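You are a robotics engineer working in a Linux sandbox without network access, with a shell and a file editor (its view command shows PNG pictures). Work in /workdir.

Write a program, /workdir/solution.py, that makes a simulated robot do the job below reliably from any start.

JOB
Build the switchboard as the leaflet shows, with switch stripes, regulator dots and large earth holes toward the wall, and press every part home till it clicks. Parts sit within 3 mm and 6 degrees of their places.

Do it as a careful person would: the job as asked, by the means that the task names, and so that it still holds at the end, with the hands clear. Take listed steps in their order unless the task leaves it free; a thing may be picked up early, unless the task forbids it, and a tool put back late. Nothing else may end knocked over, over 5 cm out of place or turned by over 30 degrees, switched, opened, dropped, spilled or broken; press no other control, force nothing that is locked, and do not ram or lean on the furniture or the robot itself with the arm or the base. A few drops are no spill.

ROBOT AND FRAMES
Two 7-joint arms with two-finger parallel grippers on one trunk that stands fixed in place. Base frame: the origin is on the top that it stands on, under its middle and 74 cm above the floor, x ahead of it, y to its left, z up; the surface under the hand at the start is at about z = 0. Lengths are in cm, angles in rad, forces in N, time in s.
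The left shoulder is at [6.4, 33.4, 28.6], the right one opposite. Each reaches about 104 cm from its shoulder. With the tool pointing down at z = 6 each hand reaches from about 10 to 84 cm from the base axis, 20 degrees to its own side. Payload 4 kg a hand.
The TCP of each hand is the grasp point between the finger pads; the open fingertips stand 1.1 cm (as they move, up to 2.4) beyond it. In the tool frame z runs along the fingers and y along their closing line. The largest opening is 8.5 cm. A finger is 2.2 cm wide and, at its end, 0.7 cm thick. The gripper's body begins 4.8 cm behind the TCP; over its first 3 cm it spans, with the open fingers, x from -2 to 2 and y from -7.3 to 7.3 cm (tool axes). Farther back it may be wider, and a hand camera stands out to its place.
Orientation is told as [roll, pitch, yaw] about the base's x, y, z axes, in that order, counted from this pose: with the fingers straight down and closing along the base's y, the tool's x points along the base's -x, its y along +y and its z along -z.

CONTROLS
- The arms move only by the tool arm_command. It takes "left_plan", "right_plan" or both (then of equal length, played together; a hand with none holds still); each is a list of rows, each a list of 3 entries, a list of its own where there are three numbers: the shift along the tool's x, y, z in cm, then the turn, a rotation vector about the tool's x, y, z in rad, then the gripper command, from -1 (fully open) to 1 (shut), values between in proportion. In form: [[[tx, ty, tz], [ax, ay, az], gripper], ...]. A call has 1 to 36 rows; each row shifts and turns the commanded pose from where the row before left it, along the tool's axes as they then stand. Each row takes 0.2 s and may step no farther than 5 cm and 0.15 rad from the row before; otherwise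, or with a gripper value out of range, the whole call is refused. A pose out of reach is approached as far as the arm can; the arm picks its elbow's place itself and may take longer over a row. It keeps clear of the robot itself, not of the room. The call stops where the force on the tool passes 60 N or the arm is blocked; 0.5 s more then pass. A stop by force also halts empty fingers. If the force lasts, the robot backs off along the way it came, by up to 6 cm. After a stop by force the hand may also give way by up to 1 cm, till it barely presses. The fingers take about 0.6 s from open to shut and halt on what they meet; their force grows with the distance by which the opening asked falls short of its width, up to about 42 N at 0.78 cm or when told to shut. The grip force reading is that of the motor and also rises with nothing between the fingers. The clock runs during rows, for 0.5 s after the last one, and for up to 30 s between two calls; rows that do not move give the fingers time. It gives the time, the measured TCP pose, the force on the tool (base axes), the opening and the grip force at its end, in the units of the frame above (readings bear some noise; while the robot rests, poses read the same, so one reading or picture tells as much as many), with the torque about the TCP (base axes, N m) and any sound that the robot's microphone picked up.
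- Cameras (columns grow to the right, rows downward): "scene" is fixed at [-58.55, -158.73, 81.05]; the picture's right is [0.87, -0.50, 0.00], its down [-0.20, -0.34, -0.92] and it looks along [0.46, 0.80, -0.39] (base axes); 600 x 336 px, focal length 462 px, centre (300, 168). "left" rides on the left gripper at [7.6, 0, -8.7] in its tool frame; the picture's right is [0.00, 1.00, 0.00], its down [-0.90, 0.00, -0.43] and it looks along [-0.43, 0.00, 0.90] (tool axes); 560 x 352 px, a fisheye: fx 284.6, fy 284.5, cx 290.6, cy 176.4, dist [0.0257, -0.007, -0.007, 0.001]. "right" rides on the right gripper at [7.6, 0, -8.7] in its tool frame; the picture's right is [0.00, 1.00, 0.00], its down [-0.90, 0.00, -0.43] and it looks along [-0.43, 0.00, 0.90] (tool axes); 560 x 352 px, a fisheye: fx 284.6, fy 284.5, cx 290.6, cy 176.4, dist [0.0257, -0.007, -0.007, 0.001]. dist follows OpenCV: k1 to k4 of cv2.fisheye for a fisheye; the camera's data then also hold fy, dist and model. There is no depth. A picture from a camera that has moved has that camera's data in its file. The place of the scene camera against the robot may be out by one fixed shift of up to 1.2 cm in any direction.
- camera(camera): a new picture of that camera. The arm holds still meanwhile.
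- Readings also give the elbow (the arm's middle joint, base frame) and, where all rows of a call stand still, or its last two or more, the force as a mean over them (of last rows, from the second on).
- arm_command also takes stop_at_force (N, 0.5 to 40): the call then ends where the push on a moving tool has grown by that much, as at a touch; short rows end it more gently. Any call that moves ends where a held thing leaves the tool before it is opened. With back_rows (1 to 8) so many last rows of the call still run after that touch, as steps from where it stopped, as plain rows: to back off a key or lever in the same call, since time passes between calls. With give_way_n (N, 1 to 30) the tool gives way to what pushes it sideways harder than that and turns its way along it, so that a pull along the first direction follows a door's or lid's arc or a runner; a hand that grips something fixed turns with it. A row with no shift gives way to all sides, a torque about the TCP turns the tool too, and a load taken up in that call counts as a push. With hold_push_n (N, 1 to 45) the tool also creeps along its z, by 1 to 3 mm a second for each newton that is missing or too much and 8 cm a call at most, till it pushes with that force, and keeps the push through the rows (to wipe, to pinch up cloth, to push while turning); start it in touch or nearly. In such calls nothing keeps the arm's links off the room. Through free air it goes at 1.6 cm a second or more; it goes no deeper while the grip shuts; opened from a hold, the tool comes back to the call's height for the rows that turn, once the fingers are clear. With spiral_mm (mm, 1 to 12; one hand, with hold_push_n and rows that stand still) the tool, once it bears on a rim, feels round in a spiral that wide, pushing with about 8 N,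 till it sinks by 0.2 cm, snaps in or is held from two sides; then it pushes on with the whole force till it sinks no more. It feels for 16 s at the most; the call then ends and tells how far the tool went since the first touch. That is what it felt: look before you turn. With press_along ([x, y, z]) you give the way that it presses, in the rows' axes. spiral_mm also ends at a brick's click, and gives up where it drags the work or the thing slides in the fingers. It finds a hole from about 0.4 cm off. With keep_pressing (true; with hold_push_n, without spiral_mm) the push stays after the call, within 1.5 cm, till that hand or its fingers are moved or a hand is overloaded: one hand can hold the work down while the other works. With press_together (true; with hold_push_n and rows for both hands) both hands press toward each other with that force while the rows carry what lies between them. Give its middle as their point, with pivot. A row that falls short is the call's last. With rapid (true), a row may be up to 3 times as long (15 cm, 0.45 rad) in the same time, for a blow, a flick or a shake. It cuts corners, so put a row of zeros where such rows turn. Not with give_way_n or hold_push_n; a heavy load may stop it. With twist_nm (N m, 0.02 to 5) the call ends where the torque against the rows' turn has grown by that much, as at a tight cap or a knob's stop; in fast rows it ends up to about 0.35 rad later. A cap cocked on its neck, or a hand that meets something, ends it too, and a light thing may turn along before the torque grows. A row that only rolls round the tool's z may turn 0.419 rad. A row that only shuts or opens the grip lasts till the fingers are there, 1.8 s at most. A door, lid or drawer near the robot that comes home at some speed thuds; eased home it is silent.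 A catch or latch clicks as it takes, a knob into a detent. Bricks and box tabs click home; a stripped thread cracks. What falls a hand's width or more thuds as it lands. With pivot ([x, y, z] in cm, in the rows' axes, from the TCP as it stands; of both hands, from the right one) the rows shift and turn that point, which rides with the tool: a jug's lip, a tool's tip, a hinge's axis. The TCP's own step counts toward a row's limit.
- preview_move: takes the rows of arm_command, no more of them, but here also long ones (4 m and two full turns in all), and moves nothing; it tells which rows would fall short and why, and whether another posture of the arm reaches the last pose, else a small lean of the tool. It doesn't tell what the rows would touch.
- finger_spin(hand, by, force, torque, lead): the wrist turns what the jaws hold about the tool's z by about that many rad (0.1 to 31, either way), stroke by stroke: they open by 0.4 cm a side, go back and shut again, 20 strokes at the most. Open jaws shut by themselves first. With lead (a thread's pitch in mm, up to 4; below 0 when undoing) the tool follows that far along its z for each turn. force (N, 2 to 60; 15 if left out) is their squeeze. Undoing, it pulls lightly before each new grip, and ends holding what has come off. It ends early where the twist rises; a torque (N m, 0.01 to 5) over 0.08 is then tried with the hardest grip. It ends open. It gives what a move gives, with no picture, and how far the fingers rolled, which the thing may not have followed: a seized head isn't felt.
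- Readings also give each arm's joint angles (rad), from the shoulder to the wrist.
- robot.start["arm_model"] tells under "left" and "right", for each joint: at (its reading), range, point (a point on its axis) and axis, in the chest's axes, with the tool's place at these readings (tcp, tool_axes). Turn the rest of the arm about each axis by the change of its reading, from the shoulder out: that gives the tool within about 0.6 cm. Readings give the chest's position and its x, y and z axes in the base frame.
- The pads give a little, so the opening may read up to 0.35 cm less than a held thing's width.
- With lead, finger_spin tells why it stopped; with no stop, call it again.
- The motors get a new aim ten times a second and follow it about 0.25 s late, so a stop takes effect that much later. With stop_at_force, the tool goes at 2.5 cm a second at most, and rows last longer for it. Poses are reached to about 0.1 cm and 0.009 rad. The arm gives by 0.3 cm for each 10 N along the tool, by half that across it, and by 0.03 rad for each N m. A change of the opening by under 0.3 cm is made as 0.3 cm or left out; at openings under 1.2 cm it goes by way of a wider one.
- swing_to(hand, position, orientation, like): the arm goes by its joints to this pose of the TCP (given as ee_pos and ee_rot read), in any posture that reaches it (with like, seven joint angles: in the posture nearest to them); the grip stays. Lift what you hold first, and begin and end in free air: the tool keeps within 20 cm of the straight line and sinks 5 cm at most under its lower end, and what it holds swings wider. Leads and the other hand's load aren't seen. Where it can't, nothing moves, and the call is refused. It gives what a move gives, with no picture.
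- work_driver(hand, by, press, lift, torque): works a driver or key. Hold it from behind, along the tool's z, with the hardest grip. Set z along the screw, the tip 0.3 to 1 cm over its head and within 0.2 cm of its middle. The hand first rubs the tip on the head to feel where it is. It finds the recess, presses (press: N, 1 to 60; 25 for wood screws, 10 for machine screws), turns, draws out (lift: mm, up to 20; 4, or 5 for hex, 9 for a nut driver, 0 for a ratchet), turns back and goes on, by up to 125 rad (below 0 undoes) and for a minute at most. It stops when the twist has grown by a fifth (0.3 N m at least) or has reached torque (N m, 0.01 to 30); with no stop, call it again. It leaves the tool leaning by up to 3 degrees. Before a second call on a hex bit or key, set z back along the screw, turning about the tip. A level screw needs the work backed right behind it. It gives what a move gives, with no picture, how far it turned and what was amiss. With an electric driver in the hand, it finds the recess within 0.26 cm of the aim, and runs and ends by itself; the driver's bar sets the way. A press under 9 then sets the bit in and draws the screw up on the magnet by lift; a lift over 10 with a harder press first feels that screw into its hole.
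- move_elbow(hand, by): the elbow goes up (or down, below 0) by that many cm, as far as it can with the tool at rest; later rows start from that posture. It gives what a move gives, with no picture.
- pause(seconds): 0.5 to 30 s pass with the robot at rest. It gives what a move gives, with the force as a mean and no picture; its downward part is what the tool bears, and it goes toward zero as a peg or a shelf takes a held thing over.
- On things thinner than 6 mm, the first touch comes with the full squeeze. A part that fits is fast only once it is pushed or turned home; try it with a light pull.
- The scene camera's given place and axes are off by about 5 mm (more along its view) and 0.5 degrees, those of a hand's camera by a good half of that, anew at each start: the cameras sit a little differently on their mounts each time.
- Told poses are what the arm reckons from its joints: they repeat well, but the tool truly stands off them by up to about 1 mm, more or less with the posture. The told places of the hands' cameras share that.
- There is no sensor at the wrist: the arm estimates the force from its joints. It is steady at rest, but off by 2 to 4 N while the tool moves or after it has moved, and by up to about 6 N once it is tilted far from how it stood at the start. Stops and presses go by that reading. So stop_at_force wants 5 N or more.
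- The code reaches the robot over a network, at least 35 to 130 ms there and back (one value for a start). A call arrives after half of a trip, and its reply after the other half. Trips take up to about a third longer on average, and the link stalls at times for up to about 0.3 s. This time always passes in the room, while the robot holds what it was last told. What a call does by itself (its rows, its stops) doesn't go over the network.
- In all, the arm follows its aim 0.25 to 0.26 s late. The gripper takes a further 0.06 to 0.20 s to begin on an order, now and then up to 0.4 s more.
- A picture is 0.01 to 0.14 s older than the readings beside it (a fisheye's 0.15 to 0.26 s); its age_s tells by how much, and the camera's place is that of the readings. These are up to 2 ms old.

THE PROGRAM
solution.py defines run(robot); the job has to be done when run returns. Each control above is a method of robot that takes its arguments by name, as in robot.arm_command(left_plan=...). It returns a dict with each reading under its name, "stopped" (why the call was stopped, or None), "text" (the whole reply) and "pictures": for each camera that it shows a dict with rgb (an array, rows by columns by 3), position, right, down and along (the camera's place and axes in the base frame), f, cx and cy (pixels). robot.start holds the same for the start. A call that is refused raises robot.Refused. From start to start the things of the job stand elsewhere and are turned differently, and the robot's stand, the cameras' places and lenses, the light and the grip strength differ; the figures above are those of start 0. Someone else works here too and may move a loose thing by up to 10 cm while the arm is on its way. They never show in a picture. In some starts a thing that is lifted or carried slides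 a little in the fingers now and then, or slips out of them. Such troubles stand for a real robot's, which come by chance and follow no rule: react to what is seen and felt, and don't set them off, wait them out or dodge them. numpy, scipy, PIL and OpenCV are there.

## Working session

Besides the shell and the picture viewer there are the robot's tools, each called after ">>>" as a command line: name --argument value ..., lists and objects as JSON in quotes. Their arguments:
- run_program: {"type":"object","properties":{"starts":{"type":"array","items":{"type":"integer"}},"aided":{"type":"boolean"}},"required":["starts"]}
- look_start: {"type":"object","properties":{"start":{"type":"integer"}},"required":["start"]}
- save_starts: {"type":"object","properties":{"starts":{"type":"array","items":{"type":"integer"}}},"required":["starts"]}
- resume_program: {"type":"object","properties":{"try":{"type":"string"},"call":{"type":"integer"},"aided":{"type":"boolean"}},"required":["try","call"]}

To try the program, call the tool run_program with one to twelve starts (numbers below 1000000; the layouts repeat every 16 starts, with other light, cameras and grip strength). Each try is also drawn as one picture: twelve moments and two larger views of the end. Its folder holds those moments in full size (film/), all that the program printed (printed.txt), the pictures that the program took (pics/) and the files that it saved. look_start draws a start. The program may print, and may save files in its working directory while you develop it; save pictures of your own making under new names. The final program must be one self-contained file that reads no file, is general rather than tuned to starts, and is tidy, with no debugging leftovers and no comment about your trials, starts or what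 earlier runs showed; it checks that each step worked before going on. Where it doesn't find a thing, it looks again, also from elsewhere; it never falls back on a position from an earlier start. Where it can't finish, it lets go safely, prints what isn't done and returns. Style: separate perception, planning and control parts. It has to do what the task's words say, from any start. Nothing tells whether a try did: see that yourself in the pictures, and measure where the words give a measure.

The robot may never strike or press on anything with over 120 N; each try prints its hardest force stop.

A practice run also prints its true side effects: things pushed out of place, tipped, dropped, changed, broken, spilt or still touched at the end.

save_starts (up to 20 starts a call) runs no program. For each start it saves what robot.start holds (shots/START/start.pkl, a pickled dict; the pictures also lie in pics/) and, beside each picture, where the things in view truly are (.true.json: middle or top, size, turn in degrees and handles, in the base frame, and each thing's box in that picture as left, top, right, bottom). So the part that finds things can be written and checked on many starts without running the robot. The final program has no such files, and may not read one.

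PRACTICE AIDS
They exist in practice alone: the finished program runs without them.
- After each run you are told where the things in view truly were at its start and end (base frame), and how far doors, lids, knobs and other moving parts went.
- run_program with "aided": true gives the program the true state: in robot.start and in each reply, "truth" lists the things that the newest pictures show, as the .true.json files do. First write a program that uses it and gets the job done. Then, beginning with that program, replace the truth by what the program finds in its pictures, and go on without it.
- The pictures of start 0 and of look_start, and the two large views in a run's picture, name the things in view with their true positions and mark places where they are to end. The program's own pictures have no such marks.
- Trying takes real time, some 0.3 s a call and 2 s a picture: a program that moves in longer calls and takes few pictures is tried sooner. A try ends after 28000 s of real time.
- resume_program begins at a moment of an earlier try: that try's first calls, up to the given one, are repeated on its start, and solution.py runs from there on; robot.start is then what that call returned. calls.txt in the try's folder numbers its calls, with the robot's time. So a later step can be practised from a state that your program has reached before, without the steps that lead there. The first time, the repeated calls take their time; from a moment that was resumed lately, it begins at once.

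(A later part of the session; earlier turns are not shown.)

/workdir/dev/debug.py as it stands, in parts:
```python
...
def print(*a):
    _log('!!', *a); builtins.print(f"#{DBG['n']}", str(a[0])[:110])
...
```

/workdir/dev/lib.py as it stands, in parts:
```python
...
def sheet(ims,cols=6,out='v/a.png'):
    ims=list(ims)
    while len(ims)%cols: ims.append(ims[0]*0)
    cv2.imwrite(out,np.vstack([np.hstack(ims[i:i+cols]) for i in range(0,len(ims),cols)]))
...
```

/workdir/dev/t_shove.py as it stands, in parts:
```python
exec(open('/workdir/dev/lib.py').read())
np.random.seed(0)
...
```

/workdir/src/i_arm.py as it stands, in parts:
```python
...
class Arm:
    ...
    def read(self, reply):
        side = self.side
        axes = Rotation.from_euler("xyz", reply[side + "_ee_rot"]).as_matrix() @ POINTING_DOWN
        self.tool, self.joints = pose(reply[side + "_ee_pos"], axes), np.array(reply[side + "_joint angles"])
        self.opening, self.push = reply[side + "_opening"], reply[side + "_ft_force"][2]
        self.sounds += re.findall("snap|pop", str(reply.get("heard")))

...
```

>>> run_program --starts '[104,105,108,111,113,114,115,116,118,119,122,165]'

```text
start 104: the program ran to its end; ended at 1464 s after 905 calls; force stops 0; side effects: none; picture: runs/047_start104/film.png
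truly, at the start (base frame, cm): white switch module middle [32.4, 36.4, 1.1], turned -32.0 degrees; white switch module middle [39.2, 42.7, 1.1], turned 22.0 degrees; white switch module middle [54.6, 32.8, 1.1], turned 52.0 degrees; grey blank module middle [52.1, 48.8, 1.1], turned -40.0 degrees; white switch module middle [45.7, 38.1, 1.1], turned -7.0 degrees; white switch module middle [66.5, 20.6, 1.1], turned -75.0 degrees; regulator module middle [8.8, 6.6, 2.0], turned -29.0 degrees; outlet module middle [25.9, 24.1, 1.5], turned -121.0 degrees; red switch module middle [71.8, 48.1, 1.1], turned 18.0 degrees; indicator module middle [74.0, 35.5, 1.1], turned -141.0 degrees; grey blank module middle [55.2, 43.8, 1.1], turned 177.0 degrees; red switch module middle [52.0, 11.8, 1.1], turned 1.0 degrees; outlet module middle [12.1, 20.8, 1.5], turned 179.0 degrees; regulator grip middle [60.9, 26.1, 0.8], turned 101.0 degrees; orange lens middle [71.0, 31.3, 0.7], turned 160.0 degrees; switchboard cover middle [17.6, -5.6, 2.0], turned -134.0 degrees
truly, at the end (base frame, cm): white switch module middle [39.1, 12.5, 4.9], turned -135.0 degrees; white switch module middle [44.0, 17.4, 4.9], turned -135.0 degrees; white switch module middle [40.8, 14.2, 4.9], turned -135.0 degrees; grey blank module middle [35.5, 19.5, 4.7], turned -135.0 degrees; white switch module middle [47.3, 20.7, 4.9], turned -135.0 degrees; white switch module middle [45.6, 19.0, 4.9], turned -135.0 degrees; regulator module middle [36.7, 10.1, 5.2], turned -135.0 degrees; outlet module middle [41.1, 25.2, 4.7], turned -135.0 degrees; red switch module middle [38.7, 22.7, 4.9], turned -135.0 degrees; indicator module middle [37.1, 21.1, 5.0], turned -135.0 degrees; grey blank module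 middle [42.4, 15.8, 4.7], turned 45.0 degrees; red switch module middle [33.8, 17.8, 4.9], turned -135.0 degrees; outlet module middle [31.4, 15.4, 4.7], turned -135.0 degrees; regulator grip middle [36.7, 10.1, 6.9], turned 77.0 degrees; orange lens middle [37.1, 21.1, 6.8], turned 70.0 degrees; switchboard cover middle [38.9, 17.7, 5.6], turned -135.0 degrees
Trying again, since the white switch slipped out of the fingers.
Trying again, since the white switch met something on its way down.
Trying again, since the regulator slipped out of the fingers.
Trying again, since the indicator slipped out of the fingers.
The switchboard is built.

start 105: the program ran to its end; ended at 1470 s after 823 calls; force stops 0; side effects: none; picture: runs/047_start105/film.png
truly, at the start (base frame, cm): white switch module middle [13.3, -13.5, 1.1], turned -45.0 degrees; white switch module middle [21.0, -4.0, 1.1], turned -137.0 degrees; white switch module middle [30.2, -7.9, 1.1], turned 50.0 degrees; grey blank module middle [13.3, 2.8, 1.1], turned -101.0 degrees; white switch module middle [13.2, 15.4, 1.1], turned -156.0 degrees; white switch module middle [24.4, 8.1, 1.1], turned 104.0 degrees; regulator module middle [44.2, -55.8, 2.0], turned -97.0 degrees; outlet module middle [63.7, -67.4, 1.5], turned 152.0 degrees; red switch module middle [28.2, -37.5, 1.1], turned -96.0 degrees; indicator module middle [31.6, 0.3, 1.1], turned 52.0 degrees; grey blank module middle [25.4, -10.9, 1.1], turned 64.0 degrees; red switch module middle [9.1, -7.8, 1.1], turned 156.0 degrees; outlet module middle [54.9, -61.5, 1.5], turned -141.0 degrees; regulator grip middle [32.9, 9.2, 0.8], turned -171.0 degrees; orange lens middle [22.7, -20.2, 0.7], turned 7.0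 degrees; switchboard cover middle [64.1, -36.3, 2.0], turned -46.0 degrees
truly, at the end (base frame, cm): white switch module middle [45.9, -19.4, 4.9], turned -45.0 degrees; white switch module middle [39.4, -12.8, 4.9], turned -45.0 degrees; white switch module middle [42.6, -16.1, 4.9], turned -45.0 degrees; grey blank module middle [40.6, -24.6, 4.7], turned -45.0 degrees; white switch module middle [47.5, -21.0, 4.9], turned -45.0 degrees; white switch module middle [41.0, -14.5, 4.9], turned -45.0 degrees; regulator module middle [50.0, -23.4, 5.2], turned -45.0 degrees; outlet module middle [44.7, -28.7, 4.7], turned -45.0 degrees; red switch module middle [37.4, -21.4, 5.0], turned -45.0 degrees; indicator module middle [39.0, -23.0, 5.0], turned 135.0 degrees; grey blank module middle [44.2, -17.8, 4.7], turned 135.0 degrees; red switch module middle [42.2, -26.3, 4.9], turned -45.0 degrees; outlet module middle [34.9, -19.0, 4.7], turned -45.0 degrees; regulator grip middle [50.0, -23.4, 6.9], turned 171.0 degrees; orange lens middle [39.0, -23.0, 6.8], turned 116.0 degrees; switchboard cover middle [42.4, -21.2, 5.6], turned -45.0 degrees
Trying again, since the fingers did not get the white switch.
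Trying again, since the white switch slipped out of the fingers.
Trying again, since the red switch slipped out of the fingers.
The switchboard is built.

start 108: the program ran to its end; ended at 1437 s after 823 calls; force stops 1, the hardest at 60 N; side effects: none; picture: runs/047_start108/film.png
truly, at the start (base frame, cm): white switch module middle [28.9, -31.9, 1.1], turned -125.0 degrees; white switch module middle [48.7, -5.9, 1.1], turned -129.0 degrees; white switch module middle [35.8, 20.3, 1.1], turned 113.0 degrees; grey blank module middle [26.3, 1.7, 1.1], turned 51.0 degrees; white switch module middle [28.6, -12.1, 1.1], turned 46.0 degrees; white switch module middle [18.6, -29.8, 1.1], turned -34.0 degrees; regulator module middle [48.8, -57.2, 2.0], turned -80.0 degrees; outlet module middle [57.8, -16.6, 1.5], turned -157.0 degrees; red switch module middle [37.8, -5.3, 1.1], turned -75.0 degrees; indicator module middle [35.9, -36.2, 1.1], turned -2.0 degrees; grey blank module middle [32.9, 7.1, 1.1], turned 154.0 degrees; red switch module middle [19.7, -20.1, 1.1], turned -78.0 degrees; outlet module middle [43.1, -41.3, 1.5], turned -66.0 degrees; regulator grip middle [12.0, -16.5, 0.8], turned -6.0 degrees; orange lens middle [7.2, -3.7, 0.7], turned 177.0 degrees; switchboard cover middle [70.5, -42.9, 2.0], turned -60.0 degrees
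truly, at the end (base frame, cm): white switch module middle [46.2, -19.7, 4.9], turned -45.0 degrees; white switch module middle [49.5, -22.9, 4.9], turned -45.0 degrees; white switch module middle [43.0, -16.4, 4.9], turned -45.0 degrees; grey blank module middle [44.2, -28.2, 4.7], turned -45.0 degrees; white switch module middle [44.5, -18.1, 4.9], turned -45.0 degrees; white switch module middle [51.1, -24.5, 4.9], turned -45.0 degrees; regulator module middle [53.5, -27.0, 5.2], turned -45.0 degrees; outlet module middle [48.2, -32.3, 4.7], turned -45.0 degrees; red switch module middle [40.9, -24.9, 4.9], turned -45.0 degrees; indicator module middle [42.5, -26.6, 5.0], turned 135.0 degrees; grey blank module middle [47.8, -21.3, 4.7], turned -45.0 degrees; red switch module middle [45.8, -29.8, 4.9], turned -45.0 degrees; outlet module middle [38.4, -22.5, 4.7], turned -45.0 degrees; regulator grip middle [53.5, -27.0, 6.9], turned -125.0 degrees; orange lens middle [42.5, -26.6, 6.8], turned 119.0 degrees; switchboard cover middle [46.0, -24.7, 5.6], turned -45.0 degrees
The switchboard is built.

start 111: the program ran to its end; ended at 1329 s after 771 calls; force stops 0; side effects: none; picture: runs/047_start111/film.png
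truly, at the start (base frame, cm): white switch module middle [20.5, 14.6, 1.1], turned -125.0 degrees; white switch module middle [19.0, -33.4, 1.1], turned 154.0 degrees; white switch module middle [32.1, 8.4, 1.1], turned -145.0 degrees; grey blank module middle [12.4, -11.6, 1.1], turned 76.0 degrees; white switch module middle [24.4, -5.4, 1.1], turned 137.0 degrees; white switch module middle [37.1, 0.6, 1.1], turned 137.0 degrees; regulator module middle [70.9, -65.2, 2.0], turned -17.0 degrees; outlet module middle [26.9, -45.8, 1.5], turned -28.0 degrees; red switch module middle [35.8, -34.4, 1.1], turned 60.0 degrees; indicator module middle [40.3, 19.2, 1.1], turned 37.0 degrees; grey blank module middle [29.7, -11.8, 1.1], turned -127.0 degrees; red switch module middle [14.9, -22.4, 1.1], turned -135.0 degrees; outlet module middle [47.2, -54.4, 1.5], turned -90.0 degrees; regulator grip middle [22.0, -13.9, 0.8], turned -179.0 degrees; orange lens middle [26.1, -30.3, 0.7], turned 41.0 degrees; switchboard cover middle [69.2, -41.0, 2.0], turned -59.0 degrees
truly, at the end (base frame, cm): white switch module middle [51.1, -24.5, 5.0], turned -45.0 degrees; white switch module middle [43.0, -16.4, 4.9], turned -45.0 degrees; white switch module middle [49.5, -22.9, 4.9], turned -45.0 degrees; grey blank module middle [44.2, -28.2, 4.7], turned 135.0 degrees; white switch module middle [46.2, -19.6, 4.9], turned -45.0 degrees; white switch module middle [44.6, -18.0, 4.9], turned -45.0 degrees; regulator module middle [53.5, -27.0, 5.2], turned -45.0 degrees; outlet module middle [48.2, -32.3, 4.7], turned -45.0 degrees; red switch module middle [40.9, -24.9, 4.9], turned -45.0 degrees; indicator module middle [42.5, -26.6, 5.0], turned -45.0 degrees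; grey blank module middle [47.8, -21.2, 4.7], turned 135.0 degrees; red switch module middle [45.8, -29.8, 4.9], turned -45.0 degrees; outlet module middle [38.4, -22.5, 4.7], turned -45.0 degrees; regulator grip middle [53.5, -27.0, 6.9], turned 100.0 degrees; orange lens middle [42.5, -26.6, 6.8], turned -5.0 degrees; switchboard cover middle [46.0, -24.7, 5.6], turned -45.0 degrees
Trying again, since the fingers did not get the white switch.
The switchboard is built.

start 113: the program ran to its end; ended at 1591 s after 928 calls; force stops 0; side effects: none; picture: runs/047_start113/film.png
truly, at the start (base frame, cm): white switch module middle [21.3, -6.3, 1.1], turned 180.0 degrees; white switch module middle [13.2, -19.0, 1.1], turned -69.0 degrees; white switch module middle [40.5, 1.7, 1.1], turned 41.0 degrees; grey blank module middle [22.7, -24.9, 1.1], turned -11.0 degrees; white switch module middle [7.7, 9.1, 1.1], turned -8.0 degrees; white switch module middle [4.8, -21.5, 1.1], turned 118.0 degrees; regulator module middle [44.3, -46.3, 2.0], turned 157.0 degrees; outlet module middle [53.5, -11.4, 1.5], turned 148.0 degrees; red switch module middle [10.5, 18.0, 1.1], turned -103.0 degrees; indicator module middle [26.4, 21.5, 1.1], turned 57.0 degrees; grey blank module middle [24.1, 4.6, 1.1], turned 39.0 degrees; red switch module middle [13.0, -8.8, 1.1], turned 45.0 degrees; outlet module middle [36.1, -37.3, 1.5], turned -70.0 degrees; regulator grip middle [36.1, 5.9, 0.8], turned 35.0 degrees; orange lens middle [31.3, 8.4, 0.7], turned 127.0 degrees; switchboard cover middle [63.0, -41.2, 2.0], turned -35.0 degrees
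truly, at the end (base frame, cm): white switch module middle [39.1, -12.6, 4.9], turned -45.0 degrees; white switch module middle [35.9, -9.3, 4.9], turned -45.0 degrees; white switch module middle [37.5, -10.9, 4.9], turned -45.0 degrees; grey blank module middle [37.0, -21.2, 4.7], turned -45.0 degrees; white switch module middle [42.4, -15.8, 4.9], turned -45.0 degrees; white switch module middle [44.0, -17.5, 4.9], turned -45.0 degrees; regulator module middle [46.4, -19.9, 5.2], turned -45.0 degrees; outlet module middle [41.1, -25.2, 4.7], turned -45.0 degrees; red switch module middle [38.7, -22.7, 4.9], turned -45.0 degrees; indicator module middle [35.4, -19.6, 5.0], turned 135.0 degrees; grey blank module middle [40.8, -14.2, 4.7], turned -45.0 degrees; red switch module middle [33.8, -17.9, 4.9], turned -45.0 degrees; outlet module middle [31.4, -15.5, 4.7], turned -45.0 degrees; regulator grip middle [46.4, -19.9, 6.9], turned 18.0 degrees; orange lens middle [35.4, -19.6, 6.8], turned 109.0 degrees; switchboard cover middle [38.9, -17.7, 5.6], turned -45.0 degrees
Trying again, since the white switch slipped out of the fingers.
Trying again, since the red switch slipped out of the fingers.
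Trying again, since the cover slipped out of the fingers.
The switchboard is built.

start 114: the program ran to its end; ended at 1487 s after 924 calls; force stops 0; side effects: none; picture: runs/047_start114/film.png
truly, at the start (base frame, cm): white switch module middle [31.8, 42.6, 1.1], turned -155.0 degrees; white switch module middle [58.0, 45.1, 1.1], turned 153.0 degrees; white switch module middle [76.2, 24.6, 1.1], turned -155.0 degrees; grey blank module middle [77.9, 43.5, 1.1], turned 14.0 degrees; white switch module middle [69.1, 32.0, 1.1], turned -79.0 degrees; white switch module middle [63.7, 37.3, 1.1], turned -110.0 degrees; regulator module middle [7.4, 16.2, 2.0], turned 34.0 degrees; outlet module middle [27.5, 34.4, 1.5], turned -104.0 degrees; red switch module middle [50.5, 61.7, 1.1], turned -8.0 degrees; indicator module middle [41.4, 41.5, 1.1], turned 31.0 degrees; grey blank module middle [74.8, 37.5, 1.1], turned 44.0 degrees; red switch module middle [44.9, 48.4, 1.1], turned 101.0 degrees; outlet module middle [14.1, 11.4, 1.5], turned -173.0 degrees; regulator grip middle [84.8, 48.9, 0.8], turned -129.0 degrees; orange lens middle [64.1, 62.4, 0.7], turned -88.0 degrees; switchboard cover middle [25.5, -2.2, 2.0], turned -145.0 degrees
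truly, at the end (base frame, cm): white switch module middle [51.1, 24.5, 4.9], turned -135.0 degrees; white switch module middle [54.3, 27.7, 4.9], turned -135.0 degrees; white switch module middle [47.8, 21.2, 4.9], turned -135.0 degrees; grey blank module middle [42.5, 26.5, 4.7], turned -135.0 degrees; white switch module middle [46.2, 19.6, 4.9], turned -135.0 degrees; white switch module middle [52.7, 26.1, 4.9], turned -135.0 degrees; regulator module middle [43.7, 17.2, 5.2], turned -135.0 degrees; outlet module middle [38.4, 22.5, 4.7], turned -135.0 degrees; red switch module middle [45.8, 29.8, 4.9], turned -135.0 degrees; indicator module middle [44.2, 28.2, 5.0], turned -135.0 degrees; grey blank module middle [49.5, 22.9, 4.7], turned 45.0 degrees; red switch module middle [40.9, 24.9, 4.9], turned -135.0 degrees; outlet module middle [48.2, 32.3, 4.7], turned -135.0 degrees; regulator grip middle [43.7, 17.2, 6.9], turned -150.0 degrees; orange lens middle [44.2, 28.2, 6.8], turned -98.0 degrees; switchboard cover middle [46.0, 24.7, 5.6], turned -135.0 degrees
Trying again, since the white switch slipped out of the fingers.
Trying again, since the white switch slipped out of the fingers.
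Trying again, since the indicator slipped out of the fingers.
Trying again, since the red switch slipped out of the fingers.
The switchboard is built.

start 115: the program ran to its end; ended at 1778 s after 1064 calls; force stops 0; side effects: none; picture: runs/047_start115/film.png
truly, at the start (base frame, cm): white switch module middle [39.5, -36.0, 1.1], turned 54.0 degrees; white switch module middle [43.3, -47.2, 1.1], turned -127.0 degrees; white switch module middle [31.0, -3.8, 1.1], turned -77.0 degrees; grey blank module middle [16.9, -25.6, 1.1], turned 108.0 degrees; white switch module middle [9.8, -8.1, 1.1], turned -37.0 degrees; white switch module middle [28.1, -17.9, 1.1], turned 70.0 degrees; regulator module middle [59.3, -47.4, 2.0], turned 132.0 degrees; outlet module middle [51.8, -53.4, 1.5], turned 91.0 degrees; red switch module middle [32.4, -43.1, 1.1], turned -40.0 degrees; indicator module middle [52.9, -11.9, 1.1], turned 86.0 degrees; grey blank module middle [45.2, -1.9, 1.1], turned 48.0 degrees; red switch module middle [34.3, 4.6, 1.1], turned 167.0 degrees; outlet module middle [62.6, -57.2, 1.5], turned 94.0 degrees; regulator grip middle [31.4, 20.0, 0.8], turned 65.0 degrees; orange lens middle [26.0, 1.2, 0.7], turned 48.0 degrees; switchboard cover middle [67.7, -37.9, 2.0], turned -43.0 degrees
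truly, at the end (base frame, cm): white switch module middle [44.6, -18.0, 4.9], turned -45.0 degrees; white switch module middle [46.2, -19.6, 4.9], turned -45.0 degrees; white switch module middle [43.0, -16.4, 4.9], turned -45.0 degrees; grey blank module middle [44.2, -28.2, 4.7], turned -45.0 degrees; white switch module middle [51.1, -24.5, 4.9], turned -45.0 degrees; white switch module middle [49.5, -22.9, 4.9], turned -45.0 degrees; regulator module middle [53.5, -27.0, 5.2], turned -45.0 degrees; outlet module middle [38.4, -22.5, 4.7], turned -45.0 degrees; red switch module middle [40.8, -25.0, 4.9], turned -45.0 degrees; indicator module middle [42.5, -26.6, 5.0], turned 135.0 degrees; grey blank module middle [47.8, -21.2, 4.7], turned -45.0 degrees; red switch module middle [45.8, -29.8, 4.9], turned -45.0 degrees; outlet module middle [48.2, -32.3, 4.7], turned -45.0 degrees; regulator grip middle [53.5, -27.0, 6.9], turned 31.0 degrees; orange lens middle [42.5, -26.6, 6.8], turned 34.0 degrees; switchboard cover middle [46.0, -24.7, 5.6], turned -45.0 degrees
Trying again, since the white switch does not come to stand upright.
Trying again, since the white switch slipped out of the fingers.
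Trying again, since the blank slipped out of the fingers.
The switchboard is built.

start 116: the program ran to its end; ended at 1255 s after 777 calls; force stops 0; side effects: none; picture: runs/047_start116/film.png
truly, at the start (base frame, cm): white switch module middle [38.3, 38.5, 1.1], turned 118.0 degrees; white switch module middle [65.2, 54.2, 1.1], turned -149.0 degrees; white switch module middle [71.1, 46.5, 1.1], turned -59.0 degrees; grey blank module middle [58.7, 43.5, 1.1], turned -32.0 degrees; white switch module middle [79.4, 30.4, 1.1], turned -36.0 degrees; white switch module middle [30.0, 48.7, 1.1], turned -87.0 degrees; regulator module middle [12.1, 8.9, 2.0], turned -104.0 degrees; outlet module middle [0.1, 15.4, 1.5], turned 116.0 degrees; red switch module middle [33.8, 32.8, 1.1], turned 113.0 degrees; indicator module middle [67.5, 64.1, 1.1], turned -20.0 degrees; grey blank module middle [83.1, 40.0, 1.1], turned -31.0 degrees; red switch module middle [72.0, 28.2, 1.1], turned 57.0 degrees; outlet module middle [25.9, 14.1, 1.5], turned -83.0 degrees; regulator grip middle [57.4, 50.3, 0.8], turned 163.0 degrees; orange lens middle [62.8, 36.6, 0.7], turned 16.0 degrees; switchboard cover middle [32.2, 0.8, 2.0], turned -138.0 degrees
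truly, at the end (base frame, cm): white switch module middle [46.2, 19.6, 4.9], turned -135.0 degrees; white switch module middle [47.8, 21.2, 4.9], turned -135.0 degrees; white switch module middle [54.3, 27.7, 4.9], turned -135.0 degrees; grey blank module middle [49.5, 22.9, 4.7], turned 45.0 degrees; white switch module middle [51.1, 24.5, 4.9], turned -135.0 degrees; white switch module middle [52.7, 26.1, 4.9], turned -135.0 degrees; regulator module middle [43.7, 17.2, 5.2], turned -135.0 degrees; outlet module middle [38.4, 22.5, 4.7], turned -135.0 degrees; red switch module middle [40.9, 24.9, 4.9], turned -135.0 degrees; indicator module middle [44.2, 28.2, 5.0], turned -135.0 degrees; grey blank module middle [42.5, 26.5, 4.7], turned -135.0 degrees; red switch module middle [45.8, 29.8, 4.9], turned -135.0 degrees; outlet module middle [48.2, 32.3, 4.7], turned -135.0 degrees; regulator grip middle [43.7, 17.2, 6.9], turned 141.0 degrees; orange lens middle [44.2, 28.2, 6.8], turned 59.0 degrees; switchboard cover middle [46.0, 24.7, 5.6], turned -135.0 degrees
Trying again, since the fingers did not get the white switch.
The switchboard is built.

start 118: the program ran to its end; ended at 1415 s after 857 calls; force stops 0; side effects: none; picture: runs/047_start118/film.png
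truly, at the start (base frame, cm): white switch module middle [64.7, 38.7, 1.1], turned 35.0 degrees; white switch module middle [54.6, 42.5, 1.1], turned 60.0 degrees; white switch module middle [71.9, 44.9, 1.1], turned 137.0 degrees; grey blank module middle [58.5, 49.2, 1.1], turned -177.0 degrees; white switch module middle [65.6, 58.7, 1.1], turned -118.0 degrees; white switch module middle [42.1, 45.2, 1.1], turned 87.0 degrees; regulator module middle [19.7, 36.7, 2.0], turned 46.0 degrees; outlet module middle [13.5, 17.4, 1.5], turned 123.0 degrees; red switch module middle [75.9, 37.6, 1.1], turned -149.0 degrees; indicator module middle [30.9, 31.2, 1.1], turned -48.0 degrees; grey blank module middle [49.7, 61.8, 1.1], turned -8.0 degrees; red switch module middle [57.6, 17.9, 1.1], turned -64.0 degrees; outlet module middle [8.5, 10.1, 1.5], turned -151.0 degrees; regulator grip middle [69.6, 52.9, 0.8], turned -52.0 degrees; orange lens middle [52.6, 55.8, 0.7], turned 87.0 degrees; switchboard cover middle [29.7, 3.1, 2.0], turned -148.0 degrees
truly, at the end (base frame, cm): white switch module middle [51.1, 24.5, 4.9], turned -135.0 degrees; white switch module middle [54.3, 27.8, 4.9], turned -135.0 degrees; white switch module middle [47.8, 21.2, 4.9], turned -135.0 degrees; grey blank module middle [49.5, 22.9, 4.7], turned 45.0 degrees; white switch module middle [46.2, 19.6, 4.9], turned -135.0 degrees; white switch module middle [52.7, 26.1, 4.9], turned -135.0 degrees; regulator module middle [43.7, 17.2, 5.2], turned -135.0 degrees; outlet module middle [48.2, 32.3, 4.7], turned -135.0 degrees; red switch module middle [45.8, 29.8, 4.9], turned -135.0 degrees; indicator module middle [44.2, 28.2, 5.0], turned -135.0 degrees; grey blank module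 middle [42.5, 26.5, 4.7], turned 45.0 degrees; red switch module middle [40.9, 24.9, 4.9], turned -135.0 degrees; outlet module middle [38.4, 22.5, 4.7], turned -135.0 degrees; regulator grip middle [43.7, 17.2, 6.9], turned -126.0 degrees; orange lens middle [44.2, 28.2, 6.8], turned 73.0 degrees; switchboard cover middle [46.0, 24.7, 5.6], turned -135.0 degrees
The switchboard is built.

start 119: the program ran to its end; ended at 1543 s after 919 calls; force stops 0; side effects: none; picture: runs/047_start119/film.png
truly, at the start (base frame, cm): white switch module middle [6.7, -22.6, 1.1], turned -82.0 degrees; white switch module middle [27.8, -31.6, 1.1], turned -44.0 degrees; white switch module middle [28.7, 3.9, 1.1], turned -53.0 degrees; grey blank module middle [36.8, 7.0, 1.1], turned -133.0 degrees; white switch module middle [12.0, 6.7, 1.1], turned 77.0 degrees; white switch module middle [25.2, 15.2, 1.1], turned -145.0 degrees; regulator module middle [43.1, -39.1, 2.0], turned 133.0 degrees; outlet module middle [54.3, -52.1, 1.5], turned -105.0 degrees; red switch module middle [26.4, -4.5, 1.1], turned -150.0 degrees; indicator module middle [15.4, -22.5, 1.1], turned 131.0 degrees; grey blank module middle [51.1, -9.2, 1.1], turned 58.0 degrees; red switch module middle [19.4, -12.5, 1.1], turned -38.0 degrees; outlet module middle [49.0, -45.4, 1.5], turned -159.0 degrees; regulator grip middle [10.5, -9.6, 0.8], turned 54.0 degrees; orange lens middle [7.1, 12.4, 0.7], turned 133.0 degrees; switchboard cover middle [61.6, -35.1, 2.0], turned -63.0 degrees
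truly, at the end (base frame, cm): white switch module middle [42.4, -15.8, 4.9], turned -45.0 degrees; white switch module middle [39.1, -12.6, 4.9], turned -45.0 degrees; white switch module middle [37.5, -10.9, 4.9], turned -45.0 degrees; grey blank module middle [40.7, -14.2, 4.7], turned -45.0 degrees; white switch module middle [44.0, -17.4, 4.9], turned -45.0 degrees; white switch module middle [35.9, -9.3, 4.9], turned -45.0 degrees; regulator module middle [46.4, -19.9, 5.2], turned -45.0 degrees; outlet module middle [41.1, -25.2, 4.7], turned -45.0 degrees; red switch module middle [33.8, -17.9, 4.9], turned -45.0 degrees; indicator module middle [35.5, -19.5, 5.0], turned -45.0 degrees; grey blank module middle [37.1, -21.1, 4.7], turned 135.0 degrees; red switch module middle [38.7, -22.7, 4.9], turned -45.0 degrees; outlet module middle [31.4, -15.5, 4.7], turned -45.0 degrees; regulator grip middle [46.4, -19.9, 6.9], turned 36.0 degrees; orange lens middle [35.5, -19.5, 6.8], turned 146.0 degrees; switchboard cover middle [38.9, -17.7, 5.6], turned -45.0 degrees
Trying again, since the white switch slipped out of the fingers.
Trying again, since the blank slipped out of the fingers.
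Trying again, since the blank slipped out of the fingers.
Trying again, since the white switch slipped out of the fingers.
Trying again, since the red switch slipped out of the fingers.
Trying again, since the fingers did not get the red switch.
The switchboard is built.

start 122: the program ran to its end; ended at 1424 s after 812 calls; force stops 0; side effects: none; picture: runs/047_start122/film.png
truly, at the start (base frame, cm): white switch module middle [48.2, -26.3, 1.1], turned -45.0 degrees; white switch module middle [26.3, -55.1, 1.1], turned 28.0 degrees; white switch module middle [52.5, -32.2, 1.1], turned 125.0 degrees; grey blank module middle [71.3, -63.0, 1.1], turned -128.0 degrees; white switch module middle [68.8, -52.3, 1.1], turned -172.0 degrees; white switch module middle [63.1, -57.6, 1.1], turned -129.0 degrees; regulator module middle [42.0, -22.4, 2.0], turned -51.0 degrees; outlet module middle [12.9, -43.0, 1.5], turned -54.0 degrees; red switch module middle [49.5, -67.8, 1.1], turned 109.0 degrees; indicator module middle [61.6, -32.7, 1.1], turned -168.0 degrees; grey blank module middle [44.5, -57.4, 1.1], turned -49.0 degrees; red switch module middle [55.0, -73.7, 1.1], turned 78.0 degrees; outlet module middle [28.9, 5.1, 1.5], turned 136.0 degrees; regulator grip middle [53.7, -55.7, 0.8], turned -36.0 degrees; orange lens middle [37.9, -54.5, 0.7], turned 22.0 degrees; switchboard cover middle [15.2, -20.1, 2.0], turned 133.0 degrees
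truly, at the end (base frame, cm): white switch module middle [31.6, -44.0, 4.9], turned 135.0 degrees; white switch module middle [28.4, -40.7, 4.9], turned 135.0 degrees; white switch module middle [33.3, -45.6, 4.9], turned 135.0 degrees; grey blank module middle [33.7, -35.4, 4.7], turned -45.0 degrees; white switch module middle [26.8, -39.1, 4.9], turned 135.0 degrees; white switch module middle [34.9, -47.2, 4.9], turned 135.0 degrees; regulator module middle [24.3, -36.7, 5.2], turned 135.0 degrees; outlet module middle [29.6, -31.3, 4.7], turned 135.0 degrees; red switch module middle [36.9, -38.7, 4.9], turned 135.0 degrees; indicator module middle [35.3, -37.0, 5.0], turned 135.0 degrees; grey blank module middle [30.0, -42.3, 4.7], turned 135.0 degrees; red switch module middle [32.0, -33.8, 4.9], turned 135.0 degrees; outlet module middle [39.4, -41.1, 4.7], turned 135.0 degrees; regulator grip middle [24.3, -36.7, 6.9], turned 29.0 degrees; orange lens middle [35.3, -37.0, 6.8], turned -7.0 degrees; switchboard cover middle [31.8, -38.9, 5.6], turned -45.0 degrees
The switchboard is built.

start 165: the program ran to its end; ended at 1476 s after 889 calls; force stops 0; side effects: none; picture: runs/047_start165/film.png
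truly, at the start (base frame, cm): white switch module middle [46.2, 51.2, 1.1], turned 72.0 degrees; white switch module middle [57.2, 40.9, 1.1], turned -11.0 degrees; white switch module middle [75.0, 45.2, 1.1], turned 159.0 degrees; grey blank module middle [66.9, 65.5, 1.1], turned 104.0 degrees; white switch module middle [65.2, 31.4, 1.1], turned 80.0 degrees; white switch module middle [64.4, 55.4, 1.1], turned 153.0 degrees; regulator module middle [36.3, 41.0, 2.0], turned 154.0 degrees; outlet module middle [24.8, 34.5, 1.5], turned 154.0 degrees; red switch module middle [62.1, 46.2, 1.1], turned -51.0 degrees; indicator module middle [89.7, 42.9, 1.1], turned -9.0 degrees; grey blank module middle [83.9, 37.3, 1.1], turned 140.0 degrees; red switch module middle [87.2, 25.3, 1.1], turned 167.0 degrees; outlet module middle [-0.1, 14.7, 1.5], turned 118.0 degrees; regulator grip middle [56.1, 50.5, 0.8], turned 170.0 degrees; orange lens middle [64.4, 39.7, 0.7], turned -42.0 degrees; switchboard cover middle [22.1, 5.0, 2.0], turned -127.0 degrees
truly, at the end (base frame, cm): white switch module middle [54.3, 27.7, 4.9], turned -135.0 degrees; white switch module middle [46.2, 19.6, 4.9], turned -135.0 degrees; white switch module middle [51.1, 24.5, 4.9], turned -135.0 degrees; grey blank module middle [49.5, 22.9, 4.7], turned 45.0 degrees; white switch module middle [52.7, 26.1, 4.9], turned -135.0 degrees; white switch module middle [47.8, 21.2, 4.9], turned -135.0 degrees; regulator module middle [43.7, 17.2, 5.2], turned -135.0 degrees; outlet module middle [48.2, 32.3, 4.7], turned -135.0 degrees; red switch module middle [45.8, 29.8, 4.9], turned -135.0 degrees; indicator module middle [44.2, 28.2, 5.0], turned -135.0 degrees; grey blank module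 middle [42.5, 26.5, 4.7], turned 45.0 degrees; red switch module middle [40.9, 24.9, 4.9], turned -135.0 degrees; outlet module middle [38.4, 22.5, 4.7], turned -135.0 degrees; regulator grip middle [43.7, 17.2, 6.9], turned 113.0 degrees; orange lens middle [44.2, 28.2, 6.8], turned 1.0 degrees; switchboard cover middle [46.0, 24.7, 5.6], turned -135.0 degrees
Trying again, since the white switch slipped out of the fingers.
Trying again, since the fingers did not get the white switch.
Trying again, since no hand could take a red switch.
The switchboard is built.
```

```bash
cd /workdir && cmp solution.py dev/solution_047.py && ls runs/047_start115 runs/047_start115/pics | head -20; ls runs/047_start115/pics | grep -c png; grep -n "take\|===" runs/041_start99/log.txt | cut -c1-135 | sed 's/  */ /g' | head -24
```

```text
runs/047_start115:
calls.txt
film
film.png
pics
printed.txt
solution.py

runs/047_start115/pics:
000_left.json
000_left.png
000_right.json
000_right.png
000_scene.json
000_scene.png
005_left.json
005_left.png
009_left.json
009_left.png
014_left.json
135
6: 129.8 #63 === seat 0 white switch
7: 145.9 #68 take r white switch at [ 39.49 -36.06 1.12] up 0.07 tilt -28 w 4.5/5.8 cost 58 doubt 27.1 -> [ 36.67 -54.96] 58 
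10: 180.6 #85 take r white switch at [ 36.73 -55.02 1.76] up 1.00 tilt 0 w 4.5/5.8 cost 5 doubt 34.5 -> seat 0 
22: 218.4 #113 === seat 1 white switch
23: 228.2 #118 take r white switch at [31.03 -3.74 1.1 ] up 0.07 tilt -42 w 4.5/5.8 cost 51 doubt 25.1 -> [19.84 10.13] 44 
26: 256.9 #134 take r white switch at [19.76 10.11 1.75] up 1.00 tilt 0 w 4.5/5.8 cost 8 doubt 28.2 -> seat 0 
33: 289.5 #155 === seat 2 white switch
34: 300.2 #160 take r white switch at [ 43.34 -47.14 1.1 ] up 0.07 tilt -28 w 4.5/5.8 cost 72 doubt 34.4 -> [ 40.92 -50.73] 58 
37: 330.9 #177 take r white switch at [ 40.88 -50.8 1.75] up 1.00 tilt 0 w 4.5/5.8 cost 7 doubt 36.0 -> seat 0 
46: 366.2 #202 === seat 3 blank
47: 380.1 #209 take r blank at [45.16 -1.93 1.14] up 0.07 tilt -28 w 4.5/5.8 cost 51 doubt 5.7 -> [ 40.92 -50.73] 58 
51: 413.5 #227 take r blank at [ 40.96 -50.73 1.52] up 1.00 tilt 0 w 4.5/5.8 cost 7 doubt 14.9 -> seat 0 
57: 445.3 #248 === seat 4 white switch
58: 455.6 #253 take r white switch at [ 28.08 -17.97 1.1 ] up 0.07 tilt 10 w 3.4/4.7 cost 126 doubt 14.6 -> [29.7 -6.59] 10 
61: 510.1 #280 take l white switch at [29.47 -8.31 1.13] up 0.07 tilt -28 w 4.5/5.8 cost 68 doubt 33.2 -> [ 24.03 -13.92] 58 
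66: 547.8 #300 take l white switch at [ 23.9 -13.97 1.75] up 1.00 tilt 0 w 4.5/5.8 cost 25 doubt 37.5 -> seat 0 
79: 600.1 #329 === seat 5 white switch
80: 609.5 #334 take l white switch at [ 9.73 -8.17 1.1 ] up 0.07 tilt -28 w 4.5/5.8 cost 129 doubt 4.7 -> [ 18.65 -12.49] -28 
83: 636.7 #350 take l white switch at [ 16.92 -12.43 1.15] up 0.07 tilt -28 w 4.5/5.8 cost 93 doubt 25.0 -> [ 24.03 -13.92] 58 
86: 681.4 #371 take r white switch at [ 24.01 -13.94 1.75] up 1.00 tilt 0 w 4.5/5.8 cost 13 doubt 34.1 -> seat 0 
96: 719.3 #399 === seat 6 regulator
97: 725.6 #404 take r regulator at [ 59.37 -47.45 2.01] up 1.00 tilt 0 w 4.5/5.8 cost 42 doubt 69.5 -> seat 0 
105: 764.8 #426 === seat 7 outlet
106: 770.8 #431 take r outlet at [ 51.78 -53.32 1.52] up 1.00 tilt 0 w 4.5/5.8 cost 12 doubt 92.2 -> seat 0 
```

View /workdir/runs/047_start115/film.png

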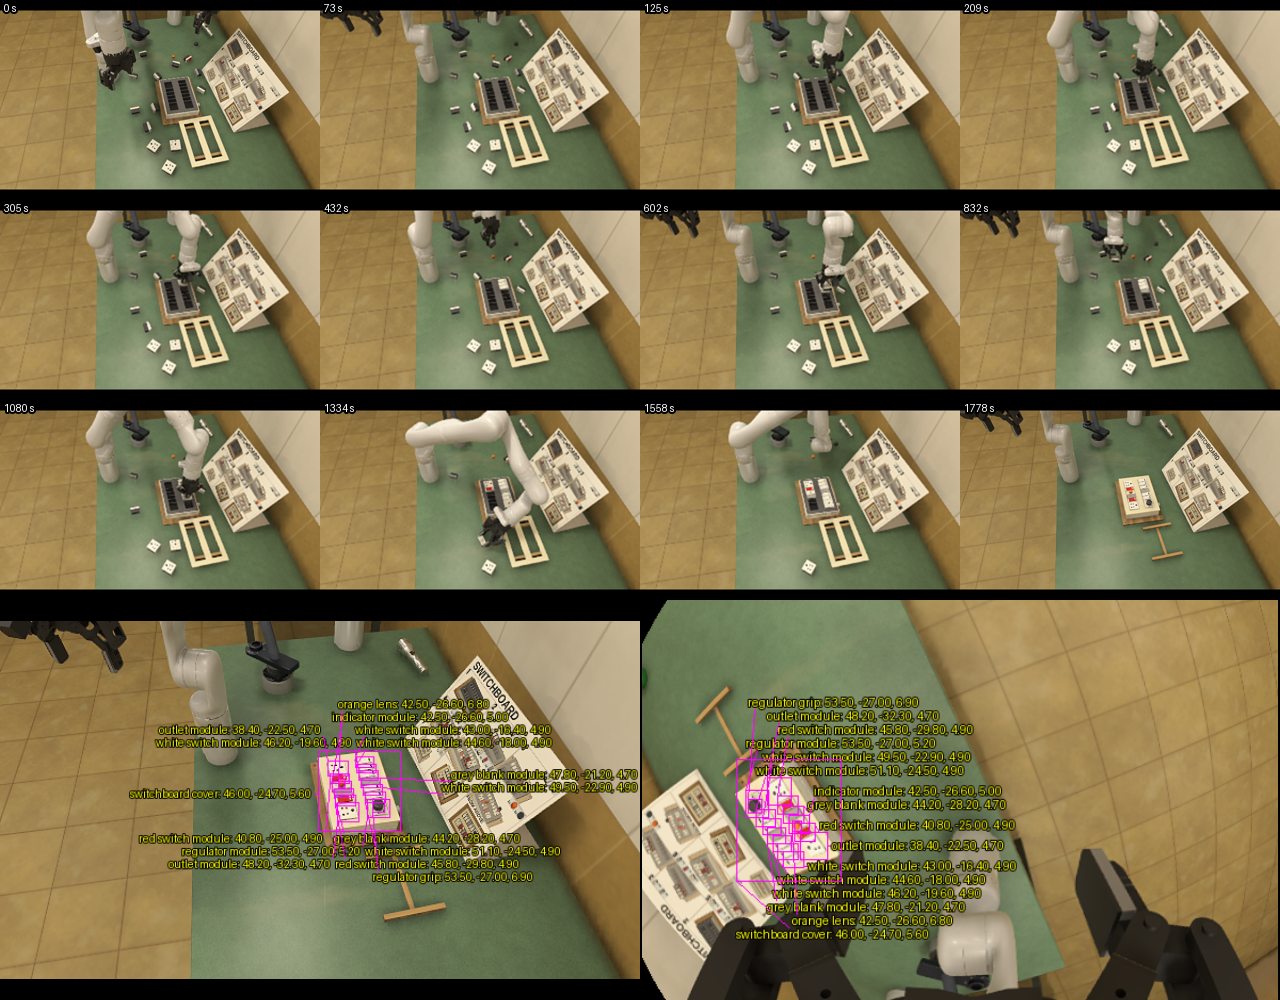

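```bash
cd /workdir && python - <<'EOF'
exec(open('/workdir/dev/lib.py').read())
C=[l.split() for l in open('runs/047_start115/calls.txt') if l.split() and l.split()[0].isdigit()]
T={int(c[0]):float(c[1]) for c in C}
ims=[]
for f in sorted(glob.glob('runs/047_start115/pics/*.png'),key=lambda f:int(f.split('/')[-1].split('_')[0])):
    n=int(f.split('/')[-1].split('_')[0]); t=T.get(n,0)
    if 600<t<1060:
        j=json.load(open(f[:-4]+'.json')); im=cv2.imread(f)[130:340,180:400].copy()
        im=(255*(im/255.)**.8).astype(np.uint8)
        cv2.putText(im,f"{n} {f.split('_')[-1][0]} {np.round(j['position'][:2]).astype(int)}",(3,13),0,.45,(0,255,255)); ims.append(cv2.resize(im,(180,172)))
print(len(ims)); sheet(ims[:42],7)
EOF
```

```text
38
```

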